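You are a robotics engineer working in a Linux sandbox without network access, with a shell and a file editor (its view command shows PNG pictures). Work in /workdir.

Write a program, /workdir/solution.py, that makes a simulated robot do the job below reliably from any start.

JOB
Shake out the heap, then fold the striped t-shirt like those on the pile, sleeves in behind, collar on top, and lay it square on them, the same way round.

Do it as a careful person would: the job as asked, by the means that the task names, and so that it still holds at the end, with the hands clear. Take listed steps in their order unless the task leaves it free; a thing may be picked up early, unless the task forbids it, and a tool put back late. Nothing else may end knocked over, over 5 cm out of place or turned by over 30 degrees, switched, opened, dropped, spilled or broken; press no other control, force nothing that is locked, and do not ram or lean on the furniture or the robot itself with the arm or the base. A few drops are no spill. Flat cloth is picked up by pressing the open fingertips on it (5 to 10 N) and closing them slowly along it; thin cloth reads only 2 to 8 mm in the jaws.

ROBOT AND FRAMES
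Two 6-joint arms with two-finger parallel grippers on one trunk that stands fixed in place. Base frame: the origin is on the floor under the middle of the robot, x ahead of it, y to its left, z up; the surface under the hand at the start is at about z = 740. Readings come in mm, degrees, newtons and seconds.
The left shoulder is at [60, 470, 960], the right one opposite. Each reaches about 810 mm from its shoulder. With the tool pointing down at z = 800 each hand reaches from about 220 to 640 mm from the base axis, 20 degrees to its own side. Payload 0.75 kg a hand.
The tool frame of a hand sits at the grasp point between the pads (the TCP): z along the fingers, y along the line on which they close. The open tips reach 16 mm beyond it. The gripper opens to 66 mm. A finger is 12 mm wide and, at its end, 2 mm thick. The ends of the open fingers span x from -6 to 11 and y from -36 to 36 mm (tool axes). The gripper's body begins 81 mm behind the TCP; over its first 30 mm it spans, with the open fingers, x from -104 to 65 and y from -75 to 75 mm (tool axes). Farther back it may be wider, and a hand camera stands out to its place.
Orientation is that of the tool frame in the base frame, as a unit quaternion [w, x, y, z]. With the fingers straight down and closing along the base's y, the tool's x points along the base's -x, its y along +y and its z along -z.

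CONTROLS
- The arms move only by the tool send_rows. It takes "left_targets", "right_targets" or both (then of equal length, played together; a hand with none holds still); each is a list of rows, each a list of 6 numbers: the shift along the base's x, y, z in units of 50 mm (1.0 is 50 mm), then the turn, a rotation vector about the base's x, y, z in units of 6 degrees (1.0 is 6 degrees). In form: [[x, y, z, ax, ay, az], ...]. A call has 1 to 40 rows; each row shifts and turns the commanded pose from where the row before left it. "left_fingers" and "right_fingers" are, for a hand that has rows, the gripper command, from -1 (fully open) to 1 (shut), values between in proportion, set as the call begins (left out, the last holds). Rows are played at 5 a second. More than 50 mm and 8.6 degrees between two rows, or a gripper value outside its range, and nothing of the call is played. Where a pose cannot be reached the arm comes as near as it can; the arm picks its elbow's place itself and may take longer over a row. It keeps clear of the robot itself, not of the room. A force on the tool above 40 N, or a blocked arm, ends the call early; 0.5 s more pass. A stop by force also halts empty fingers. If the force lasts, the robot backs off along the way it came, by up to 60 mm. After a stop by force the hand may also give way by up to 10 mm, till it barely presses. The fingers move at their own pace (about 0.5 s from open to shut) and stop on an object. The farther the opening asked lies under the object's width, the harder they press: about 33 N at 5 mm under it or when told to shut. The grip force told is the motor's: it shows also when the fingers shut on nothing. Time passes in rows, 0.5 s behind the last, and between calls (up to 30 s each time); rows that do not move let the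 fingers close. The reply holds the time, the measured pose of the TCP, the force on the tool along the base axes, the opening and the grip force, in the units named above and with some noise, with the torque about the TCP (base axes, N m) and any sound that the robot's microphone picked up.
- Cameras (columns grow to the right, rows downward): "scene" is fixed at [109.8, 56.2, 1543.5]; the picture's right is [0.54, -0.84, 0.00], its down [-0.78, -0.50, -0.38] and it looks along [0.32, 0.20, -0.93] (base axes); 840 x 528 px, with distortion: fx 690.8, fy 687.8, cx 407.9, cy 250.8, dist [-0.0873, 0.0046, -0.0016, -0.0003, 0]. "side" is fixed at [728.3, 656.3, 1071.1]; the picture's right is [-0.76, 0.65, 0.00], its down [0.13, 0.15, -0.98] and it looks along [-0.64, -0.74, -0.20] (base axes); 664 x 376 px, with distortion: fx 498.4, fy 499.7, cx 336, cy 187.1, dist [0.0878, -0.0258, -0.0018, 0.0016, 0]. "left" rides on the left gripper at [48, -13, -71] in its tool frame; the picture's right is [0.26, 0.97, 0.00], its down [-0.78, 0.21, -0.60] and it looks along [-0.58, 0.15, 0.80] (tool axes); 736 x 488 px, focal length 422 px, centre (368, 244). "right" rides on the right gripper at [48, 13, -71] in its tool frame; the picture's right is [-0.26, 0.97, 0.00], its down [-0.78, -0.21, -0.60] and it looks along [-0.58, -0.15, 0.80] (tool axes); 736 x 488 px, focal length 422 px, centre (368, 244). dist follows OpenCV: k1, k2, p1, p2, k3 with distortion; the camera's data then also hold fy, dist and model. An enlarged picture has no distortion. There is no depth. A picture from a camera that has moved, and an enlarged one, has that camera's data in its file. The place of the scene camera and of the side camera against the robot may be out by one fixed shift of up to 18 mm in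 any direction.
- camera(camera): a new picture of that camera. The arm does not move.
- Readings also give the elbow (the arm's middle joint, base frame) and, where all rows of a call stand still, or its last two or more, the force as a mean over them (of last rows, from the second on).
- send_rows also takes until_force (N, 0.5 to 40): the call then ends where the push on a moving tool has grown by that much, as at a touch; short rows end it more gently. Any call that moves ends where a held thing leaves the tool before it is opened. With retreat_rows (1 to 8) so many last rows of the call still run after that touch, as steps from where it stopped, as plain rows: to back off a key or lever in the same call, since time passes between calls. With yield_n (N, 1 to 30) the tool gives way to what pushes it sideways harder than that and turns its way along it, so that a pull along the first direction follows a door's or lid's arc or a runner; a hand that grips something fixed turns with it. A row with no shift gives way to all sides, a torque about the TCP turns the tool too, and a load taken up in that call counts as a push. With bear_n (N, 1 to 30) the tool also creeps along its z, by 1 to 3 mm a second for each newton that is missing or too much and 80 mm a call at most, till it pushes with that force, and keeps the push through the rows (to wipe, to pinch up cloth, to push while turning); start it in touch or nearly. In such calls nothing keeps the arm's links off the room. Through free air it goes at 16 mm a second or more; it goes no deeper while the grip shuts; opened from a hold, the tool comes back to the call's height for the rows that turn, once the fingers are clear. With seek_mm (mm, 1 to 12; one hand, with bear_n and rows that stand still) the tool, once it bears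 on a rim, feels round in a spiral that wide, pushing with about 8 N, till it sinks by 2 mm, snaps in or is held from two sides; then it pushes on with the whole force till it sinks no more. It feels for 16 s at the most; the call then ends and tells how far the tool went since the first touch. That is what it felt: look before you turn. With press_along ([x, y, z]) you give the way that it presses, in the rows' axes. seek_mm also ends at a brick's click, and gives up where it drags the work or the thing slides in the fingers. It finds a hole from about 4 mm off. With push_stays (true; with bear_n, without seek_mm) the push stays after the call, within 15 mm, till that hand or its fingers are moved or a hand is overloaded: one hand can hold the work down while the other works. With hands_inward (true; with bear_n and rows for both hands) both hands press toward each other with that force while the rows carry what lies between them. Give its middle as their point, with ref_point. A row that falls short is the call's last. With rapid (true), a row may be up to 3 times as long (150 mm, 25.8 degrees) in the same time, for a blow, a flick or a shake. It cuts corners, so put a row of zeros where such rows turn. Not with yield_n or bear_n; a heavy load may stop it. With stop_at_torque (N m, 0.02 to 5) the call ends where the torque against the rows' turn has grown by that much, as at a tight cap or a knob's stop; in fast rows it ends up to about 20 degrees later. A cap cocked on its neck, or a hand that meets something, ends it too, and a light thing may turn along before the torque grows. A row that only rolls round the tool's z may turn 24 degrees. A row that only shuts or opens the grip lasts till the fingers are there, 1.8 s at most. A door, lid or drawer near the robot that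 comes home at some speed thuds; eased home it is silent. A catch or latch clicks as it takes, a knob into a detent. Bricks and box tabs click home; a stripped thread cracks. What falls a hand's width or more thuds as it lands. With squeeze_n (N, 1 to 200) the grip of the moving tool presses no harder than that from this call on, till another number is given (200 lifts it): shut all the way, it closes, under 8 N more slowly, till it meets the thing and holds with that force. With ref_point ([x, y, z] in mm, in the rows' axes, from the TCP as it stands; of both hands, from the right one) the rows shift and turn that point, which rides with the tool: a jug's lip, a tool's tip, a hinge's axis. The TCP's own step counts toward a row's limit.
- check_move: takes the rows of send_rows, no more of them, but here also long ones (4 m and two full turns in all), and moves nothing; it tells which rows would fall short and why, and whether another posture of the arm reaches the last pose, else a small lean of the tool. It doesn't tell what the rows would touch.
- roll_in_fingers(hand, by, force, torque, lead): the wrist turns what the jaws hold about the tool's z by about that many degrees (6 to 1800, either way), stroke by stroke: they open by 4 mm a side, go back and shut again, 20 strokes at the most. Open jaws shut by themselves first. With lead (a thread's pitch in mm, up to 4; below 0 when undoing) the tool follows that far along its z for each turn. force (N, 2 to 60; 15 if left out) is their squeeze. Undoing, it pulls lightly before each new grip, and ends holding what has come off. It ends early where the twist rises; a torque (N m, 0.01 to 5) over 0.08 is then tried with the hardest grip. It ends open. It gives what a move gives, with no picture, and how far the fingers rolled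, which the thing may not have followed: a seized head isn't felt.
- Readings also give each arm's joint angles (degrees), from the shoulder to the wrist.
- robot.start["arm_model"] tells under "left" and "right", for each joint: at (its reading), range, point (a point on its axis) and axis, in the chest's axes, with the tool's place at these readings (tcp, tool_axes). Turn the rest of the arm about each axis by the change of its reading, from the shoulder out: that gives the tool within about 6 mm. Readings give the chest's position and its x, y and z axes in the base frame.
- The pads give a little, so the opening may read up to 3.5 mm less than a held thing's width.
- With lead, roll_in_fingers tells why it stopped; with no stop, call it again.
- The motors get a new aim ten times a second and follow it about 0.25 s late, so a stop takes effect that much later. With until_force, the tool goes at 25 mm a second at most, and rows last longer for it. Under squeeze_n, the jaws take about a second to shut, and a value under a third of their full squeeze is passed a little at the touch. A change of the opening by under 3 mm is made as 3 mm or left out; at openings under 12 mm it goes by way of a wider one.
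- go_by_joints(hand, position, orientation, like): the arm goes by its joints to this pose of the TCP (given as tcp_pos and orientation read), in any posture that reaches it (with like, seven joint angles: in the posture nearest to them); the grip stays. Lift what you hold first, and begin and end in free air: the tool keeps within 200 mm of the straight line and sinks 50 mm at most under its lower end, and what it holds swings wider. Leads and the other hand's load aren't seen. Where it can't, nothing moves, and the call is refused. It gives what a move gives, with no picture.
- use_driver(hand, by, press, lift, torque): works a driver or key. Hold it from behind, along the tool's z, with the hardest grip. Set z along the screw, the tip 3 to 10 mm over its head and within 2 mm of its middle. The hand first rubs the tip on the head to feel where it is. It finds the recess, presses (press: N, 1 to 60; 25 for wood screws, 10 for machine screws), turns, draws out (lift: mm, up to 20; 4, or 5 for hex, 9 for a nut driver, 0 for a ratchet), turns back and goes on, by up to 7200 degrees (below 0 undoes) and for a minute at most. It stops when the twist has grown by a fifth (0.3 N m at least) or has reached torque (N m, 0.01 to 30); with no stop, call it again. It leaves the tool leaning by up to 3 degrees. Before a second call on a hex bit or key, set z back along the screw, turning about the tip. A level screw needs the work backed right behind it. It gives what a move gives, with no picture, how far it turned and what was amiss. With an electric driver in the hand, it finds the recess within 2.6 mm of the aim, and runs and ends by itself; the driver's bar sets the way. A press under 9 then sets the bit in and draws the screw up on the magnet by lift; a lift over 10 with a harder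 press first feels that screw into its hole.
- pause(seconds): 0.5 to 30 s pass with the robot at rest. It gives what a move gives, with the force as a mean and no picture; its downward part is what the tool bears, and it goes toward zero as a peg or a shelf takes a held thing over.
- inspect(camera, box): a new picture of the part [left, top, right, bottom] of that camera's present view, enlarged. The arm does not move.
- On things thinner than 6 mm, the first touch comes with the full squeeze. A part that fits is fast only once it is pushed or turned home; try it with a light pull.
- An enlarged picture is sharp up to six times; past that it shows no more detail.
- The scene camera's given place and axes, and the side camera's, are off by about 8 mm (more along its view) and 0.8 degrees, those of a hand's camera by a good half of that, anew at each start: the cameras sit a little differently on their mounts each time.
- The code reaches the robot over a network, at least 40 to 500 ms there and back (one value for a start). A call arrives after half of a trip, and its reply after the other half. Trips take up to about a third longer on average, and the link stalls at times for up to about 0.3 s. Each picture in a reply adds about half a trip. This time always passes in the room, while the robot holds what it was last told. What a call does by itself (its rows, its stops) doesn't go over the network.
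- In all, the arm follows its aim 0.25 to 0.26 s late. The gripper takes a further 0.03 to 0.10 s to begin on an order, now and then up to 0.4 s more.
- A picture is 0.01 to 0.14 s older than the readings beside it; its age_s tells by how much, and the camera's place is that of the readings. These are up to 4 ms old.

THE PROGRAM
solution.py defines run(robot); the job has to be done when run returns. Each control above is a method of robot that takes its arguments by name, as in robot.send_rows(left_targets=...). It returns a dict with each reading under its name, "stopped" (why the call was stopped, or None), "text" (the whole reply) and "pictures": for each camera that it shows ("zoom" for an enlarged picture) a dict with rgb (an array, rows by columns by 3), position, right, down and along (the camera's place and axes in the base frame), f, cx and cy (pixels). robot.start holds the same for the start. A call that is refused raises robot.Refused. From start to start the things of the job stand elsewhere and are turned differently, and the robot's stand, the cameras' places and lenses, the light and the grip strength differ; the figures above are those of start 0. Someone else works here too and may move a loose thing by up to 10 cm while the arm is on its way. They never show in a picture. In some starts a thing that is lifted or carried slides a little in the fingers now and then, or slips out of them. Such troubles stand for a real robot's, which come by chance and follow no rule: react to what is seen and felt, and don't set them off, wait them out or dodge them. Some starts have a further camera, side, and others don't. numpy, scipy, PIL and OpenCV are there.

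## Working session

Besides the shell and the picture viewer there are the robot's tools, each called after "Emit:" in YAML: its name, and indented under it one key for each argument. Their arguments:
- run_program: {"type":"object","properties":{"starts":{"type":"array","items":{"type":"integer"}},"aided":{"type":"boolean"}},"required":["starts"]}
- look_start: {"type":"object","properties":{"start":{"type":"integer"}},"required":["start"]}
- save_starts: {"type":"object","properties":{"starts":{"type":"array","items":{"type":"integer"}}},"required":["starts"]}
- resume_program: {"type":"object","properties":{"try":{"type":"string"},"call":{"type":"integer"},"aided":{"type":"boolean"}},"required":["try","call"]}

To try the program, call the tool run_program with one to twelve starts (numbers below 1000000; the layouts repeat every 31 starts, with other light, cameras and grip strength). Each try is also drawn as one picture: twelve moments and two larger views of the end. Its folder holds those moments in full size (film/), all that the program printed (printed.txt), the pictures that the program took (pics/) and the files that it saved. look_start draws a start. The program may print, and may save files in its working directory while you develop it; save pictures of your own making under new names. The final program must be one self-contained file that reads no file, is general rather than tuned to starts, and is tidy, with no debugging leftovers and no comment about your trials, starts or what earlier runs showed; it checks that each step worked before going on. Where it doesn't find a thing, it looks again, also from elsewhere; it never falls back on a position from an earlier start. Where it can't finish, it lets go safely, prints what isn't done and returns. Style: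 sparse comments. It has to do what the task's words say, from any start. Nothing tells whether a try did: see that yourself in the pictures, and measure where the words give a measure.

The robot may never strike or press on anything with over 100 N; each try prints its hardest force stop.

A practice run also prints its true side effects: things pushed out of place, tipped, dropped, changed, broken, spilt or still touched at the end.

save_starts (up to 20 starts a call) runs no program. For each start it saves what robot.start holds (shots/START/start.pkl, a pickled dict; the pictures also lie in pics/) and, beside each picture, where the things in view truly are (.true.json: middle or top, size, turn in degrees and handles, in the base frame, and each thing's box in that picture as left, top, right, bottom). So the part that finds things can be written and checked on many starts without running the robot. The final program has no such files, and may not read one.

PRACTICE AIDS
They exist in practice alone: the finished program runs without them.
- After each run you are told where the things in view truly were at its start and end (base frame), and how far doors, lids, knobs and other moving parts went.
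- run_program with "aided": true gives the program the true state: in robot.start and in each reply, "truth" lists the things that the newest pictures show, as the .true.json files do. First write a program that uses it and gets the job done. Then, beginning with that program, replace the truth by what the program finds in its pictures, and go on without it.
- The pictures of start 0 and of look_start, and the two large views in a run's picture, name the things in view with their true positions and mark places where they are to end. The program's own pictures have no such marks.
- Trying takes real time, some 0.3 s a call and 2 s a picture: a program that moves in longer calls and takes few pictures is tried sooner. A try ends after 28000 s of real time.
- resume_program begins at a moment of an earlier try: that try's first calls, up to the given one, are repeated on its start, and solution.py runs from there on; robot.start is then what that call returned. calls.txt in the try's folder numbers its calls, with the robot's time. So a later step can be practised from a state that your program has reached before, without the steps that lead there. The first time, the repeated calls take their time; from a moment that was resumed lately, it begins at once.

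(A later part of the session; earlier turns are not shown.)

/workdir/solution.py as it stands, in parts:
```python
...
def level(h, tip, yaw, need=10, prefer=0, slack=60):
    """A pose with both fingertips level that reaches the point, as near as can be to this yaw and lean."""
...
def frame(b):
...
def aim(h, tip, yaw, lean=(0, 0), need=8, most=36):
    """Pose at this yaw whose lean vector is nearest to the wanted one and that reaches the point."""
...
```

View /workdir/view/a.jpg

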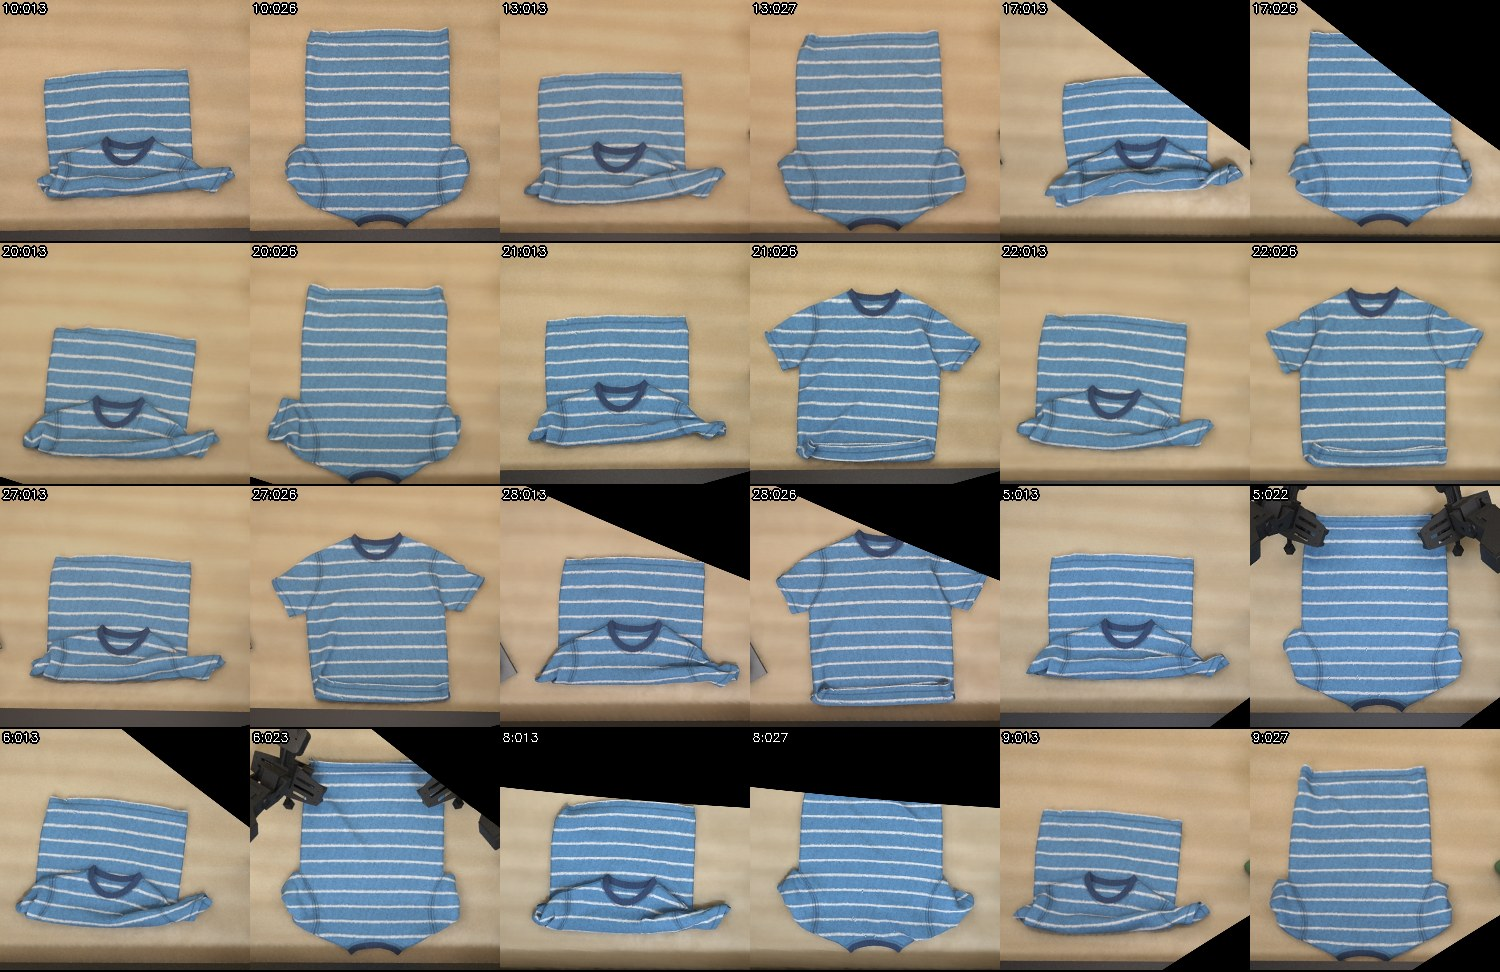

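```bash
cd /workdir
cat > dev/core.py <<'E'
"""Shake out the striped t-shirt, fold it and lay it on the pile.

Lengths are mm and angles degrees, in the base frame. A pose is that of the fingertips.
"""
import time  #D
import cv2
import numpy as np
from scipy.optimize import least_squares, minimize
from scipy.spatial.transform import Rotation

TABLE = 740.0
HANDS = ("left", "right")
SIDE = {"left": 1.0, "right": -1.0}
UP = np.array([0.0, 0.0, 1.0])
TIP = 16.0
JAW = 66.0
np.set_printoptions(suppress=True, precision=0, linewidth=200)  #D
LOG = open("log.txt", "w")  #D
def log(*a): print(*a, file=LOG, flush=True)  #D
def truth(reply, name): return next((t for t in reply.get("truth") or [] if name in t["name"]), None)  #D


class Trouble(Exception):
    """A step did not work."""


def unit(v):
    return np.asarray(v, float) / (np.linalg.norm(v) + 1e-12)


def heading(v):
    return float(np.degrees(np.arctan2(v[1], v[0])))


def way(angle):
    return np.array([np.cos(np.radians(angle)), np.sin(np.radians(angle)), 0.0])


def wrap(angle, span=360.0):
    return (angle + span / 2) % span - span / 2


def turned(rotvec):
    return cv2.Rodrigues(np.asarray(rotvec, float))[0]


def turn_between(start, end):
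    return Rotation.from_matrix(end @ start.T).as_rotvec()


class Frame:
    """A place and a heading on a level surface; call it with (ahead, left, up)."""

    def __init__(self, origin, angle, z=TABLE):
        self.origin = np.array([origin[0], origin[1], z], float)
        self.angle = float(angle)
        self.ahead, self.left = way(angle), way(angle + 90)

    def __call__(self, ahead=0.0, left=0.0, up=0.0):
        return self.origin + self.ahead * ahead + self.left * left + UP * up

    def local(self, points):
        return (np.asarray(points)[..., :2] - self.origin[:2]) @ np.array([self.ahead[:2], self.left[:2]]).T

    def __repr__(self): return f"({self.origin[0]:.0f},{self.origin[1]:.0f} @{self.angle:.1f})"  #D


def tool(yaw=0.0, lean=0.0, toward=None):
    """The tool pointing down, turned by yaw, its tip leaning toward a heading (by default the yaw)."""
    axis = way((yaw if toward is None else toward) - 90)
    return turned(axis * np.radians(lean)) @ turned(UP * np.radians(yaw)) @ np.diag([-1.0, 1.0, -1.0])


def shoulder(hand):
    return np.array([60.0, 470.0 * SIDE[hand], 960.0])


def margin(hand, tip, rot):
    """About how far a pose lies inside the arm's reach."""
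    upper_arm, forearm, wrist_to_tip = 305.9, 300.0, 215.7
    wrist = tip - rot[:, 2] * wrist_to_tip - shoulder(hand)
    out, dist = np.hypot(wrist[0], wrist[1]), np.linalg.norm(wrist)
    if dist > 604:
        return 604 - dist
    cosine = (upper_arm ** 2 + dist ** 2 - forearm ** 2) / (2 * upper_arm * dist)
    tilt = np.arctan2(out, wrist[2]) - np.arccos(np.clip(cosine, -1, 1))
    elbow = upper_arm * (np.sin(tilt) * unit([wrist[0], wrist[1], 0]) + np.cos(tilt) * UP)
    bend = np.degrees(np.arccos(np.clip(unit(wrist - elbow) @ rot[:, 2], -1, 1)))
    return min(604 - dist, (81.3 - np.degrees(tilt)) * 2, (126 - bend) * 3, out - 120)


def within_reach(hand, tip, rot, need=12.0):
    """The orientation, tipped away from the shoulder as far as reaching the point needs."""
    away = unit(tip - shoulder(hand))
    axis = unit(np.cross(rot[:, 2], away))
    most = np.arccos(np.clip(rot[:, 2] @ away, -1, 1))
    tries = (turned(axis * angle) @ rot for angle in np.arange(0, most, 0.015))
    return next((r for r in tries if margin(hand, tip, r) >= need), turned(axis * most) @ rot)


def level_grip(hand, tip, yaw, lean=0.0, slack=30, need=22.0):
    """The (yaw, lean) nearest to the wanted ones that reaches the point with both fingertips level."""
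    options = [(yaw + off, tilt) for off in range(-slack, slack + 1, 5) for tilt in range(-32, 33, 2)]
    return min(options, key=lambda o: abs(o[0] - yaw) * 1.2 + abs(o[1] - lean)
               + 30 * max(0.0, need - margin(hand, tip, tool(*o))))


class Arms:
    def __init__(self, robot):
        self.robot = robot
        self.last = robot.start
        self.aim = {h: self.pose(h) for h in HANDS}
        self.t0 = time.time()  #D

    def pose(self, hand):
        w, x, y, z = self.last[hand + "_orientation"]
        rot = Rotation.from_quat([x, y, z, w]).as_matrix()
        return np.array(self.last[hand + "_tcp_pos"], float) + rot[:, 2] * TIP, rot

    def width(self, hand):
        return self.last[hand + "_gripper_width"]

    def _between(self, start, end, step, turn):
        """Reachable poses on the straight way between two sets of poses."""
        spin = {h: turn_between(start[h][1], end[h][1]) for h in end}
        count = max(max(np.linalg.norm(end[h][0] - start[h][0]) / step, np.degrees(np.linalg.norm(spin[h])) / turn)
                    for h in end)
        count = max(1, int(np.ceil(count - 1e-6)))
        for k in range(1, count + 1):
            yield {h: (start[h][0] + (end[h][0] - start[h][0]) * k / count, turned(spin[h] * k / count) @ start[h][1])
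                   for h in end}

    def path(self, points, step=44.0, opening=None, rapid=False):
        """Go through the points, each a dict of hand: (tip, orientation); a point may carry its own step."""
        hands = [h for h in HANDS if any(h in p for p in points)]
        turn = 24.0 if rapid else 8.0
        rows = {h: [] for h in hands}
        wanted = {h: self.aim[h] for h in hands}
        for point in points:
            goal = {h: point.get(h, wanted[h]) for h in hands}
            pace = point.get("step", step)
            for poses in self._between(wanted, goal, pace, turn):
                poses = {h: (tip, within_reach(h, tip, rot)) for h, (tip, rot) in poses.items()}
                for row in list(self._between(dict(self.aim), poses, pace, turn)):
                    for h, (tip, rot) in row.items():
                        shift = tip - rot[:, 2] * TIP - self.aim[h][0] + self.aim[h][1][:, 2] * TIP
                        rows[h].append([*shift / 50, *np.degrees(turn_between(self.aim[h][1], rot)) / 6])
                        self.aim[h] = (tip, rot)
            wanted = goal
        extra = {"rapid": True} if rapid else {}
        if opening is not None:
            extra.update({h + "_fingers": 1 - 2 * opening / JAW for h in hands})
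        for first in range(0, len(rows[hands[0]]), 40):
            self._send({h: rows[h][first:first + 40] for h in hands}, **extra)

    def move(self, poses, **how):
        self.path([poses], **how)

    def _send(self, rows, **extra):
        self.last = self.robot.send_rows(**{h + "_targets": r for h, r in rows.items()}, **extra)
        if self.last["stopped"] or "out of reach" in self.last["text"]:
            self.say("!!")  #D
            for h in rows:
                self.aim[h] = self.pose(h)
            raise Trouble(f"a move was cut short ({self.last['stopped'] or 'out of reach'})")

    def fingers(self, hands, opening):
        self._send({h: [[0] * 6] for h in hands}, **{h + "_fingers": 1 - 2 * opening / JAW for h in hands})

    def wait(self, hands, rows):
        self._send({h: [[0] * 6] * rows for h in hands})

    def shifted(self, hands, by):
        return {h: (self.aim[h][0] + by, self.aim[h][1]) for h in hands}

    def say(self, tag=""):  #D
        r = self.last  #D
        log(f"{tag} t={r['t']} real={time.time()-self.t0:.0f}", *[f"{h[0]}:{self.pose(h)[0]} e{self.pose(h)[0]-self.aim[h][0]} F{np.array(r[h+'_ft_force'])} w{r[h+'_gripper_width']}" for h in HANDS])  #D
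        extra = [l[:170] for l in r['text'].split('\n') if not l.startswith(('t:', 'left_', 'right_', 'chest', 'left joints', 'right joints', 'stops so'))]  #D
        if extra: log('   ', extra)  #D
        s = truth(r, 'striped')  #D
        if s: log('    hem', *np.array(s['own_corners'][:2]), 'slv', *np.array(s['own_corners'][2:]), 'neck', np.array(s['neck']), s['lies_open'], s['top_z'])  #D
E
cat > dev/e7.py <<'E'


def snap(b, *cams):
    for c in cams:
        b.last = b.robot.camera(camera=c)


def aside(b, hands=HANDS):
    b.move({h: (np.array([380, 340 * SIDE[h], 1050.]), tool()) for h in hands})


def look(b, tag):
    aside(b); snap(b, 'scene'); b.say(tag)


def pinch(b, grips, opening=40, hover=60):
    at = lambda z: {h: (p * [1, 1, 0] + UP * (TABLE + z), tool(*g)) for h, (p, g) in grips.items()}
    b.path([at(hover), at(11), dict(at(-7), step=10)], opening=opening); b.say('press')
    b.fingers(grips, 0); b.say('shut')


def release(b, hands, opening=30, rise=70):
    b.fingers(hands, opening)
    b.move(b.shifted(hands, UP * rise))


def pair(F, s, w, z, yaw, lean=25, toward=60):
    return {h: (F(s, w * SIDE[h], z), tool(F.angle - yaw * SIDE[h], lean, F.angle - toward * SIDE[h])) for h in HANDS}


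def shake(b, top, depth, times):
    top = {h: (p, within_reach(h, p, r)) for h, (p, r) in top.items()}
    low = {h: (p - UP * depth, r) for h, (p, r) in top.items()}
    b.path([low, low, top, top] * times, step=148, rapid=True)


def flat(p):
    return np.array([p[0], p[1], TABLE], float)


def under(b, F, h, v0, v1, a0=398, a1=58):
    k = SIDE[h]; o = HANDS[h == 'left']
    P = {h: F(-a1, v1 * k), o: F(-a0, v0 * k)}
    G = {g: level_grip(g, P[g], F.angle) for g in HANDS}; log('grips', G)
    pinch(b, {g: (P[g], G[g]) for g in HANDS}, opening=34)
    pts = [(-60, 70), (-145, 140), (-125, 105), (-55, 42), (-8, 18)]
    b.path([{g: (P[g] + F.left * k * w + UP * z, tool(G[g][0], 22, F.angle - 90 * k) if i > 1 else tool(*G[g])) for g in HANDS} for i, (w, z) in enumerate(pts)], step=30); b.say('under')
    release(b, HANDS, 22)
    aside(b)


def pile_pose(b):
    b.move({'left': (np.array([300, 700, 1050.]), tool())}); snap(b, 'scene')
    t = truth(b.last, 'red t')
    if not t:
        b.move({'left': (np.array([250, 450, 1100.]), tool())}); snap(b, 'left'); t = truth(b.last, 'red t')
    log('pile', t['centre'], t['yaw'] + 90)
    return Frame(t['centre'], t['yaw'] + 90)


def push(b, A, B, k, rho=105):
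    h = 'left'
    c0, a0, c1, a1 = A.origin, A.angle, B.origin, B.angle
    turn = np.radians(a1 - a0); d = c1 - c0
    n = way(heading(d) - (a0 + a1) / 2)
    s = (rho ** 2 * turn / np.linalg.norm(d) + k * 107.5 * n[0]) / n[1]
    log('push offset', s); s = np.clip(s, max(-85, 305 - min(c0[0], c1[0])), 85)
    def at(f, gap=0, dz=0):
        a = a0 + (a1 - a0) * f
        c = c0 + (way(heading(d) + (f - 1) * (a1 - a0) / 2) * np.linalg.norm(d) * (np.sin(f * turn / 2) / np.sin(turn / 2) if abs(turn) > 1e-3 else f))
        return {h: (c + way(a) * s + way(a + 90) * k * (107.5 + 6 + gap) + UP * (dz - 2), tool(a - 90, 25, a - 90 * k))}
    b.path([at(0, 40, 130), at(0, 22, 20), dict(at(0, 22), step=10)], opening=66); b.say('down')
    b.path([at(0)] + [at(f) for f in np.linspace(0, 1, 5)[1:]], step=20); b.say('pushed')
    b.path([at(1, 25, 10), at(1, 45, 140)])


def grab(b, F, a, w, yaw, lean, slack=10):
    P = {h: F(-a, w * SIDE[h]) for h in HANDS}
    G = {h: level_grip(h, P[h], F.angle - yaw * SIDE[h], lean, slack) for h in HANDS}; log('grips', G)
    pinch(b, {h: (P[h], G[h]) for h in HANDS})


def run(robot):
    b = Arms(robot)
    s = truth(robot.start, 'striped')
    A, B, c = flat(s['own_corners'][2]), flat(s['own_corners'][3]), flat(s['centre'])
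    V, kind, v0, v1, w, a1 = {
        445: (0, 'S2', 86, 86, 70, 42), 454: (1, 'S2d', 86, 86, 70, 42), 412: (2, 'S2', 72, 86, 70, 42), 376: (3, 'S2d', 72, 86, 62, 42),
        441: (0, 'S2', 78, 86, 76, 50), 371: (1, 'S2d', 78, 86, 76, 35), 472: (2, 'S2x', 78, 86, 68, 42), 483: (3, 'S2y', 78, 86, 68, 42),
        421: (0, 'S1', 82, 82, 58, 0), 437: (1, 'S2', 60, 86, 70, 42), 453: (2, 'S3', 86, 86, 70, 42), 456: (3, 'S2d', 78, 82, 66, 55)}[int(round(c[0]))]
    log('variant', V, kind, v0, v1, w, a1)
    A = A + unit(c - A) * 14; B = B + unit(c - B) * 10
    pinch(b, {'left': (B, level_grip('left', B, wrap(heading(B - c), 180), 0, 45)), 'right': (A, level_grip('right', A, 90 + wrap(heading(A - c) - 90, 180), 0, 60))}, hover=130)
    O = Frame([0, 0], 0, 0)
    hang = lambda x, z, lean=25: pair(O, x, 205, z, 90, lean)
    b.path([b.shifted(HANDS, UP * 100), hang(430, 1190)]); b.say('high')
    shake(b, hang(430, 1190), 140, 2)
    b.path([hang(262, 1070), hang(262, 1010), hang(520, 772, 10)]); b.say('laid')
    release(b, HANDS, 50)
    look(b, 'first')
    s = truth(b.last, 'striped')
    H = {'left': flat(s['own_corners'][0]), 'right': flat(s['own_corners'][1])}
    F = Frame((H['left'] + H['right']) / 2, heading(H['left'] - H['right']) - 90)
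    P = {h: H[h] + F.ahead * 18 - F.left * SIDE[h] * 22 for h in HANDS}
    pinch(b, {h: (P[h], level_grip(h, P[h], F.angle)) for h in HANDS})
    hem = lambda x, z, lean=30, **k: dict(pair(O, x, 132, z, 15, lean, 30), **k)
    b.path([hem(330, 900, 15), hem(450, 1260)]); b.say('high')
    if V == 0:
        shake(b, hem(450, 1260), 100, 1)
        b.path([hem(640, 1230)]); snap(b, 'side')
        b.path([hem(640, 1160), hem(275, 800, 10), hem(228, 762, 0)])
    elif V == 1:
        b.move(hem(600, 1255)); shake(b, hem(600, 1255), 90, 2)
        b.path([hem(640, 1200, step=12)]); b.wait(HANDS, 5); snap(b, 'side')
        b.path([hem(640, 1155), hem(275, 800, 10), hem(228, 762, 0)], step=25)
    elif V == 2:
        shake(b, hem(450, 1260), 100, 2)
        b.path([hem(620, 1200, step=20)]); b.wait(HANDS, 5); snap(b, 'side')
        b.path([hem(640, 1130), hem(600, 1070), hem(275, 790, 10), hem(228, 762, 0)], step=35)
    else:
        shake(b, hem(450, 1260), 100, 1); snap(b, 'side')
        b.path([hem(560, 1200), hem(640, 1165), hem(275, 800, 10), hem(228, 762, 0)])
    b.say('laid')
    release(b, HANDS, 35)
    look(b, 'second')
    s = truth(b.last, 'striped')
    neck = flat(s['neck']); u = unit(neck - (flat(s['own_corners'][0]) + flat(s['own_corners'][1])) / 2)
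    F = Frame(neck + u * 17, heading(u)); log('frame', F)
    if kind == 'S3':
        grab(b, F, 222, 125, 90, 10)
        b.path([pair(F, d - 222, 127, z, 90, 18, 35) for d, z in [(60, 80), (185, 215), (165, 170), (35, 50), (-22, 18)]], step=35)
        release(b, HANDS, 24); look(b, 'crossed'); F = Frame(F(-35), F.angle)
        for h in HANDS:
            under(b, F, h, v0, v1, 205, 40)
    else:
        for h in HANDS:
            under(b, F, h, v0, v1)
    snap(b, 'scene'); b.say('strip')
    s = truth(b.last, 'striped'); F = Frame(flat(s['neck']) + u * 17, F.angle); log('frame', F)
    home = pile_pose(b)
    push(b, home, Frame([335, F(-300)[1] + 224], 0), 1)
    T = pile_pose(b); T = Frame(T.origin, T.angle, 811)
    if kind == 'S1':
        grab(b, F, 222, w, 90, 30)
        b.path([pair(F, s, w + 2, z, 90, 32, 75) for s, z in [(-160, 90), (-85, 320)]], step=35); snap(b, 'side')
        b.path([pair(T, s, w + 2, z, 90, 32, 70) for s, z in [(125, 250), (118, 205), (0, 85), (-98, 22)]], step=35)
    else:
        yaw = {'S2x': 80, 'S2y': 20}.get(kind, 45)
        grab(b, F, a1, w, yaw, 30, 20)
        L = 425 - a1 - 5; e = 114 - a1; r = 228 - a1
        at = lambda G, s, z: pair(G, s, w + 2, z, yaw, 30, 65)
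        if kind == 'S3':
            b.path([at(F, -70, 100), at(F, -180, 290)], step=40); snap(b, 'side')
            b.path([at(T, s, z) for s, z in [(-120, 225), (-118, 180), (20, 70), (e + 6, 24)]], step=35)
        else:
            b.path([at(F, -85, 100), at(F, -225, 490)], step=40); snap(b, 'side')
            s0 = -114 + (L - r - 10)
            b.path([at(T, s0, L + 35)], step=25); b.wait(HANDS, 4); snap(b, 'side')
            b.path([at(T, s0, L - 5), at(T, -114, r + 5)], step=30); snap(b, 'side')
            if kind == 'S2d':
                b.path([at(T, -108, r - 15), at(T, e - 25, 48), at(T, e + 8, 30), at(T, e, 20)], step=30)
            else:
                b.path([at(T, -60, r - 8), at(T, 15, r * 0.7), at(T, e, 58), at(T, e + 4, 24)], step=30)
    b.say('placed')
    release(b, HANDS, 24)
    b.move({'right': (np.array([300, -400, 1100.]), tool())})
    b.move({'left': (np.array([300, 700, 1050.]), tool())}); snap(b, 'side', 'scene'); b.say('bundle')
    push(b, Frame(T.origin, T.angle), home, -1)
    b.move({'left': (np.array([300, 760, 1050.]), tool())}); snap(b, 'scene')
E
cat > dev/fake.py <<'E'
"""Kinematic dry run: catches exceptions and refused rows, prints reach margins, lean near the table, hand gaps."""
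import pickle, json, sys, numpy as np, importlib.util, os
from scipy.spatial.transform import Rotation as Rot
os.chdir('/tmp')
spec=importlib.util.spec_from_file_location('sol','/workdir/solution.py'); sol=importlib.util.module_from_spec(spec); spec.loader.exec_module(sol)
qm=lambda q:Rot.from_quat([q[1],q[2],q[3],q[0]]).as_matrix()
BOX=np.array([[x,y,z] for x in(-104,-50,0,65) for y in (-75,0,75) for z in (-81,-111)]+[[0,0,z] for z in (16,-30,-160,-200)])
class R:
    class Refused(Exception): pass
    def __init__(s,n,truths):
        s.start=pickle.load(open(f'/workdir/shots/{n}/start.pkl','rb'))
        s.start['truth']=json.load(open(f'/workdir/shots/{n}/pics/000_scene.true.json'))['things']
        s.st=dict(s.start); s.truths=truths; s.n=0; s.k=0
    def camera(s,camera):
        if camera=='scene' and s.k<len(s.truths):
            s.st['truth']=[dict(sol.truth(s.start,'striped'),**s.truths[s.k])]; s.k+=1
        return dict(s.st)
    def inspect(s,**k): return dict(s.st)
    def send_rows(s,**k):
        st=dict(s.st); s.n+=1
        P={h:(np.array(st[h+'_tcp_pos']),qm(st[h+'_orientation'])) for h in sol.HANDS}
        n=max(len(k.get(h+'_targets',[])) for h in sol.HANDS); assert n<=40
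        worst=(1e9,); low=(1e9,); gap=1e9
        for i in range(n):
            for h in sol.HANDS:
                rows=k.get(h+'_targets')
                if not rows: continue
                r=np.array(rows[i]); lim=3 if k.get('rapid') else 1; p,Rm=P[h]
                assert np.linalg.norm(r[:3])<=lim+1e-6 and np.linalg.norm(r[3:])*6<=8.6*lim,r
                p=p+r[:3]*50; Rm=Rot.from_rotvec(r[3:]*6,degrees=True).as_matrix()@Rm; P[h]=p,Rm
                worst=min(worst,(sol.margin(h,p+Rm[:,2]*16,Rm),h,tuple(p.round())))
                low=min(low,((p+BOX[:24]@Rm.T)[:,2].min(),h,round(np.degrees(np.arccos(-Rm[2,2])))))
            A,B=[p+BOX@Rm.T for p,Rm in P.values()]; gap=min(gap,np.linalg.norm(A[:,None]-B,axis=2).min())
        if worst[0]<8 or low[0]<752 or gap<30: print('call',s.n,'margin',round(worst[0]),worst[1],[int(v) for v in worst[2]],'low',round(low[0]),low[1:],'gap',round(gap))
        for h,(p,Rm) in P.items():
            q=Rot.from_matrix(Rm).as_quat(); st[h+'_tcp_pos']=list(p); st[h+'_orientation']=[q[3],*q[:3]]
        st['t']+=n*0.2+0.6
        s.st=st; return st
it=[0]
def pp(b):
    it[0]+=1; b.move({'left':(np.array([300,700,1050.]),sol.tool(0))}); return sol.Frame([380,440],-5) if it[0]%2 else sol.Frame([335,226],3)
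sol.pile_pose=pp
if __name__=='__main__':
  for n in map(int,sys.argv[1:]):
    r=R(n,[dict(own_corners=[[262,150,741],[255,-140,741],[520,-200,741],[520,200,741]],neck=[440,0,741]),dict(own_corners=[[212,150,741],[212,-150,741],[520,-220,741],[520,220,741]],neck=[620,0,741])])
    it[0]=0; sol.run(r); print(n,'calls',r.n,'t',round(r.st['t']))
E
cat dev/core.py dev/e7.py > solution.py; python3 dev/fake.py 5 8 9 10 13 20 2 6 21 22 27 28; grep grips /tmp/log.txt
```

```text
/workdir/dev/fake.py:32: RuntimeWarning: invalid value encountered in arccos
  low=min(low,((p+BOX[:24]@Rm.T)[:,2].min(),h,round(np.degrees(np.arccos(-Rm[2,2])))))
Traceback (most recent call last):
  File "/workdir/dev/fake.py", line 46, in <module>
    it[0]=0; sol.run(r); print(n,'calls',r.n,'t',round(r.st['t']))
             ~~~~~~~^^^
  File "/workdir/solution.py", line 275, in run
    pinch(b, {'left': (B, level_grip('left', B, wrap(heading(B - c), 180), 0, 45)), 'right': (A, level_grip('right', A, 90 + wrap(heading(A - c) - 90, 180), 0, 60))}, hover=130)
    ~~~~~^^^^^^^^^^^^^^^^^^^^^^^^^^^^^^^^^^^^^^^^^^^^^^^^^^^^^^^^^^^^^^^^^^^^^^^^^^^^^^^^^^^^^^^^^^^^^^^^^^^^^^^^^^^^^^^^^^^^^^^^^^^^^^^^^^^^^^^^^^^^^^^^^^^^^^^^^^^^^^^^^^^^^^^^
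  File "/workdir/solution.py", line 200, in pinch
    b.path([at(hover), at(11), dict(at(-7), step=10)], opening=opening); b.say('press')
    ~~~~~~^^^^^^^^^^^^^^^^^^^^^^^^^^^^^^^^^^^^^^^^^^^^^^^^^^^^^^^^^^^^^
  File "/workdir/solution.py", line 154, in path
    self._send({h: rows[h][first:first + 40] for h in hands}, **extra)
    ~~~~~~~~~~^^^^^^^^^^^^^^^^^^^^^^^^^^^^^^^^^^^^^^^^^^^^^^^^^^^^^^^^
  File "/workdir/solution.py", line 160, in _send
    self.last = self.robot.send_rows(**{h + "_targets": r for h, r in rows.items()}, **extra)
                ~~~~~~~~~~~~~~~~~~~~^^^^^^^^^^^^^^^^^^^^^^^^^^^^^^^^^^^^^^^^^^^^^^^^^^^^^^^^^
  File "/workdir/dev/fake.py", line 32, in send_rows
    low=min(low,((p+BOX[:24]@Rm.T)[:,2].min(),h,round(np.degrees(np.arccos(-Rm[2,2])))))
                                                ~~~~~^^^^^^^^^^^^^^^^^^^^^^^^^^^^^^^^^
ValueError: cannot convert float NaN to integer
```

```bash
cd /workdir; sed -i 's/np.arccos(-Rm\[2,2\])/np.arccos(min(1,-Rm[2,2]))/' dev/fake.py; python3 dev/fake.py 5 8 9 10 13 20 2 6 21 22 27 28; grep grips /tmp/log.txt | tail -3
```

```text
call 1 margin 30 right [470, -105, 749] low 830 ('right', 0) gap 11
call 2 margin 30 right [470, -105, 749] low 830 ('right', 0) gap 15
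call 3 margin 37 right [470, -105, 782] low 863 ('right', 0) gap 11
call 35 margin 20 right [589, -75, 747] low 781 ('right', 32) gap 2
call 36 margin 20 right [589, -75, 747] low 781 ('right', 32) gap 2
call 37 margin 13 left [434, 79, 1173] low 815 ('right', 31) gap 1
call 40 margin 12 right [400, 144, 1211] low 1043 ('right', 30) gap 9
call 41 margin 12 right [301, 145, 987] low 858 ('right', 38) gap 9
5 calls 49 t 120
call 1 margin 21 right [505, -9, 747] low 785 ('right', 30) gap 11
call 2 margin 21 right [505, -9, 747] low 785 ('right', 30) gap 23
call 3 margin 28 right [505, -9, 780] low 818 ('right', 30) gap 23
call 37 margin 20 left [589, 75, 747] low 781 ('right', 32) gap 2
call 38 margin 20 left [589, 75, 747] low 781 ('right', 32) gap 2
call 39 margin 13 left [434, 79, 1173] low 815 ('right', 31) gap 1
call 42 margin 12 right [400, 144, 1211] low 1043 ('right', 30) gap 9
call 43 margin 13 right [360, 148, 890] low 856 ('right', 38) gap 9
call 44 margin 14 right [407, 149, 844] low 856 ('right', 38) gap 28
8 calls 51 t 125
call 1 margin 22 right [444, -30, 749] low 814 ('right', 12) gap 12
call 2 margin 22 right [444, -30, 749] low 814 ('right', 12) gap 12
call 3 margin 28 right [444, -30, 782] low 848 ('right', 12) gap 12
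call 36 margin 20 left [589, 75, 747] low 781 ('right', 32) gap 2
call 37 margin 20 left [589, 75, 747] low 781 ('right', 32) gap 2
call 38 margin 13 left [434, 79, 1173] low 815 ('right', 31) gap 1
call 41 margin 12 right [400, 144, 1211] low 1043 ('left', 30) gap 9
call 42 margin 12 right [301, 145, 987] low 858 ('right', 38) gap 9
9 calls 50 t 123
call 1 margin 21 right [417, -12, 749] low 817 ('right', 10) gap 6
call 2 margin 21 right [417, -12, 749] low 817 ('right', 10) gap 14
call 3 margin 28 right [417, -12, 782] low 851 ('right', 10) gap 14
call 34 margin 18 left [589, 67, 747] low 781 ('left', 32) gap 12
call 35 margin 18 left [589, 67, 747] low 781 ('left', 32) gap 18
call 36 margin 12 right [434, -71, 1173] low 815 ('left', 31) gap 4
call 39 margin 12 right [341, 150, 1133] low 1043 ('left', 30) gap 4
call 40 margin 12 right [360, 155, 890] low 852 ('right', 39) gap 4
call 41 margin 13 right [406, 157, 843] low 852 ('right', 39) gap 19
call 42 margin 13 right [406, 156, 878] low 885 ('right', 40) gap 22
10 calls 48 t 119
call 1 margin 21 right [468, -10, 747] low 788 ('right', 28) gap 10
call 2 margin 21 right [468, -10, 747] low 788 ('right', 28) gap 11
call 3 margin 28 right [468, -10, 780] low 821 ('right', 28) gap 11
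call 35 margin 22 left [581, 82, 747] low 785 ('left', 30) gap 8
call 36 margin 22 left [581, 82, 747] low 785 ('left', 30) gap 8
call 37 margin 15 right [407, -87, 1242] low 817 ('left', 30) gap 2
call 40 margin -100 left [206, 310, 992] low 897 ('left', 98) gap 21
call 41 margin -97 left [212, 310, 990] low 865 ('right', 35) gap 21
13 calls 49 t 124
call 1 margin 42 right [403, -82, 749] low 830 ('left', 0) gap 9
call 2 margin 42 right [403, -82, 749] low 830 ('left', 0) gap 15
call 3 margin 38 left [427, 211, 1205] low 863 ('left', 0) gap 12
call 37 margin 19 right [596, -81, 747] low 781 ('right', 32) gap 10
call 38 margin 19 right [596, -81, 747] low 781 ('right', 32) gap 10
call 39 margin 15 left [407, 87, 1242] low 815 ('right', 31) gap 0
call 42 margin -100 left [209, 310, 1010] low 905 ('left', 102) gap 21
call 43 margin -99 left [212, 310, 991] low 858 ('right', 37) gap 21
20 calls 51 t 131
call 1 margin 21 right [484, -47, 748] low 805 ('right', 18) gap 5
call 2 margin 21 right [484, -47, 748] low 805 ('right', 18) gap 5
call 3 margin 28 right [484, -47, 782] low 838 ('right', 18) gap 5
call 36 margin 14 left [591, 75, 747] low 781 ('left', 32) gap 3
call 37 margin 14 left [591, 75, 747] low 781 ('left', 32) gap 3
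call 38 margin 12 right [434, -77, 1173] low 814 ('left', 31) gap 1
call 41 margin 12 right [301, 144, 1094] low 1045 ('left', 30) gap 17
call 42 margin 12 right [378, 150, 918] low 859 ('right', 39) gap 17
2 calls 50 t 124
call 1 margin 21 right [518, -100, 748] low 808 ('right', 16) gap 12
call 2 margin 21 right [518, -100, 748] low 808 ('right', 16) gap 12
call 3 margin 27 right [518, -100, 782] low 842 ('right', 16) gap 12
call 34 margin 20 left [588, 73, 747] low 781 ('left', 32) gap 11
call 35 margin 20 left [588, 73, 747] low 781 ('left', 32) gap 11
call 36 margin 12 right [434, -77, 1173] low 804 ('left', 30) gap 6
6 calls 48 t 119
call 1 margin 22 right [473, -85, 749] low 830 ('left', 0) gap 7
call 2 margin 22 right [473, -85, 749] low 830 ('left', 0) gap 15
call 3 margin 29 right [473, -85, 782] low 863 ('left', 0) gap 15
call 38 margin 12 right [502, 46, 1071] low 869 ('left', 32) gap 29
call 39 margin 34 left [231, 289, 847] low 869 ('left', 32) gap 29
call 40 margin 34 left [231, 289, 882] low 904 ('left', 32) gap 29
21 calls 46 t 114
call 1 margin 22 right [448, -46, 749] low 825 ('right', 4) gap 4
call 2 margin 22 right [448, -46, 749] low 825 ('right', 4) gap 9
call 3 margin 29 right [448, -46, 782] low 859 ('right', 4) gap 8
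call 37 margin 20 right [589, -75, 747] low 781 ('right', 32) gap 2
call 38 margin 20 right [589, -75, 747] low 781 ('right', 32) gap 2
call 39 margin 13 left [434, 79, 1173] low 815 ('right', 31) gap 1
call 42 margin 12 right [400, 144, 1211] low 1043 ('right', 30) gap 9
call 43 margin 12 right [301, 145, 987] low 858 ('right', 38) gap 9
22 calls 51 t 125
call 1 margin 21 right [480, -82, 749] low 825 ('right', 4) gap 6
call 2 margin 21 right [480, -82, 749] low 825 ('right', 4) gap 9
call 3 margin 28 right [480, -82, 782] low 859 ('right', 4) gap 9
call 27 margin 12 right [395, -1, 829] low 800 ('right', 32) gap 8
call 28 margin 12 right [392, 76, 773] low 817 ('left', 23) gap 14
call 29 margin 14 right [392, 76, 843] low 852 ('left', 23) gap 14
call 30 margin 35 left [545, 107, 863] low 911 ('left', 21) gap 27
call 33 margin 12 left [395, 1, 829] low 800 ('left', 32) gap 8
call 34 margin 12 left [392, -76, 773] low 817 ('right', 23) gap 14
call 35 margin 14 left [392, -76, 843] low 852 ('right', 23) gap 14
call 36 margin 35 right [545, -107, 863] low 911 ('right', 21) gap 27
call 42 margin 20 left [589, 75, 747] low 781 ('left', 32) gap 2
call 43 margin 20 left [589, 75, 747] low 781 ('left', 32) gap 2
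call 44 margin 30 left [580, 77, 782] low 815 ('left', 31) gap 1
call 45 margin -100 left [203, 304, 1009] low 858 ('right', 38) gap 9
27 calls 53 t 134
call 1 margin 21 right [495, -103, 749] low 828 ('right', 2) gap 10
call 2 margin 21 right [495, -103, 749] low 828 ('right', 2) gap 13
call 3 margin 27 right [495, -103, 782] low 861 ('right', 2) gap 13
call 34 margin 21 left [576, 72, 747] low 785 ('left', 30) gap 12
call 35 margin 21 left [576, 72, 747] low 785 ('left', 30) gap 12
call 36 margin 13 left [420, 76, 1208] low 817 ('left', 30) gap 1
call 39 margin 12 right [242, 146, 1023] low 1030 ('left', 30) gap 1
call 40 margin 13 right [385, 152, 863] low 859 ('right', 36) gap 1
call 41 margin 13 right [394, 153, 844] low 859 ('right', 36) gap 17
call 42 margin 15 right [394, 152, 879] low 891 ('right', 38) gap 21
28 calls 48 t 118
grips {'left': (-10.0, 30), 'right': (0.0, 10)}
grips {'left': (0.0, 10), 'right': (10.0, 30)}
grips {'left': (-45.0, 30), 'right': (45.0, 30)}
```

```bash
cd /workdir; sed -i 's/out - 120)/out - 70)/' dev/core.py
sed -i 's/wrap(heading(B - c), 180), 0, 45)/-90 + wrap(heading(B - c) + 90, 180), 20, 45)/; s/90 + wrap(heading(A - c) - 90, 180), 0, 60)/90 + wrap(heading(A - c) - 90, 180), 20, 60)/' dev/e7.py
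cat dev/core.py dev/e7.py > solution.py; python3 dev/fake.py 5 8 9 10 13 20 2 6 21 22 27 28 | awk '$4<8 || /calls/'
```

```text
5 calls 49 t 120
8 calls 51 t 125
9 calls 50 t 123
10 calls 48 t 119
13 calls 49 t 120
20 calls 51 t 125
2 calls 50 t 124
6 calls 48 t 119
21 calls 46 t 114
22 calls 51 t 125
27 calls 53 t 131
28 calls 48 t 118
```

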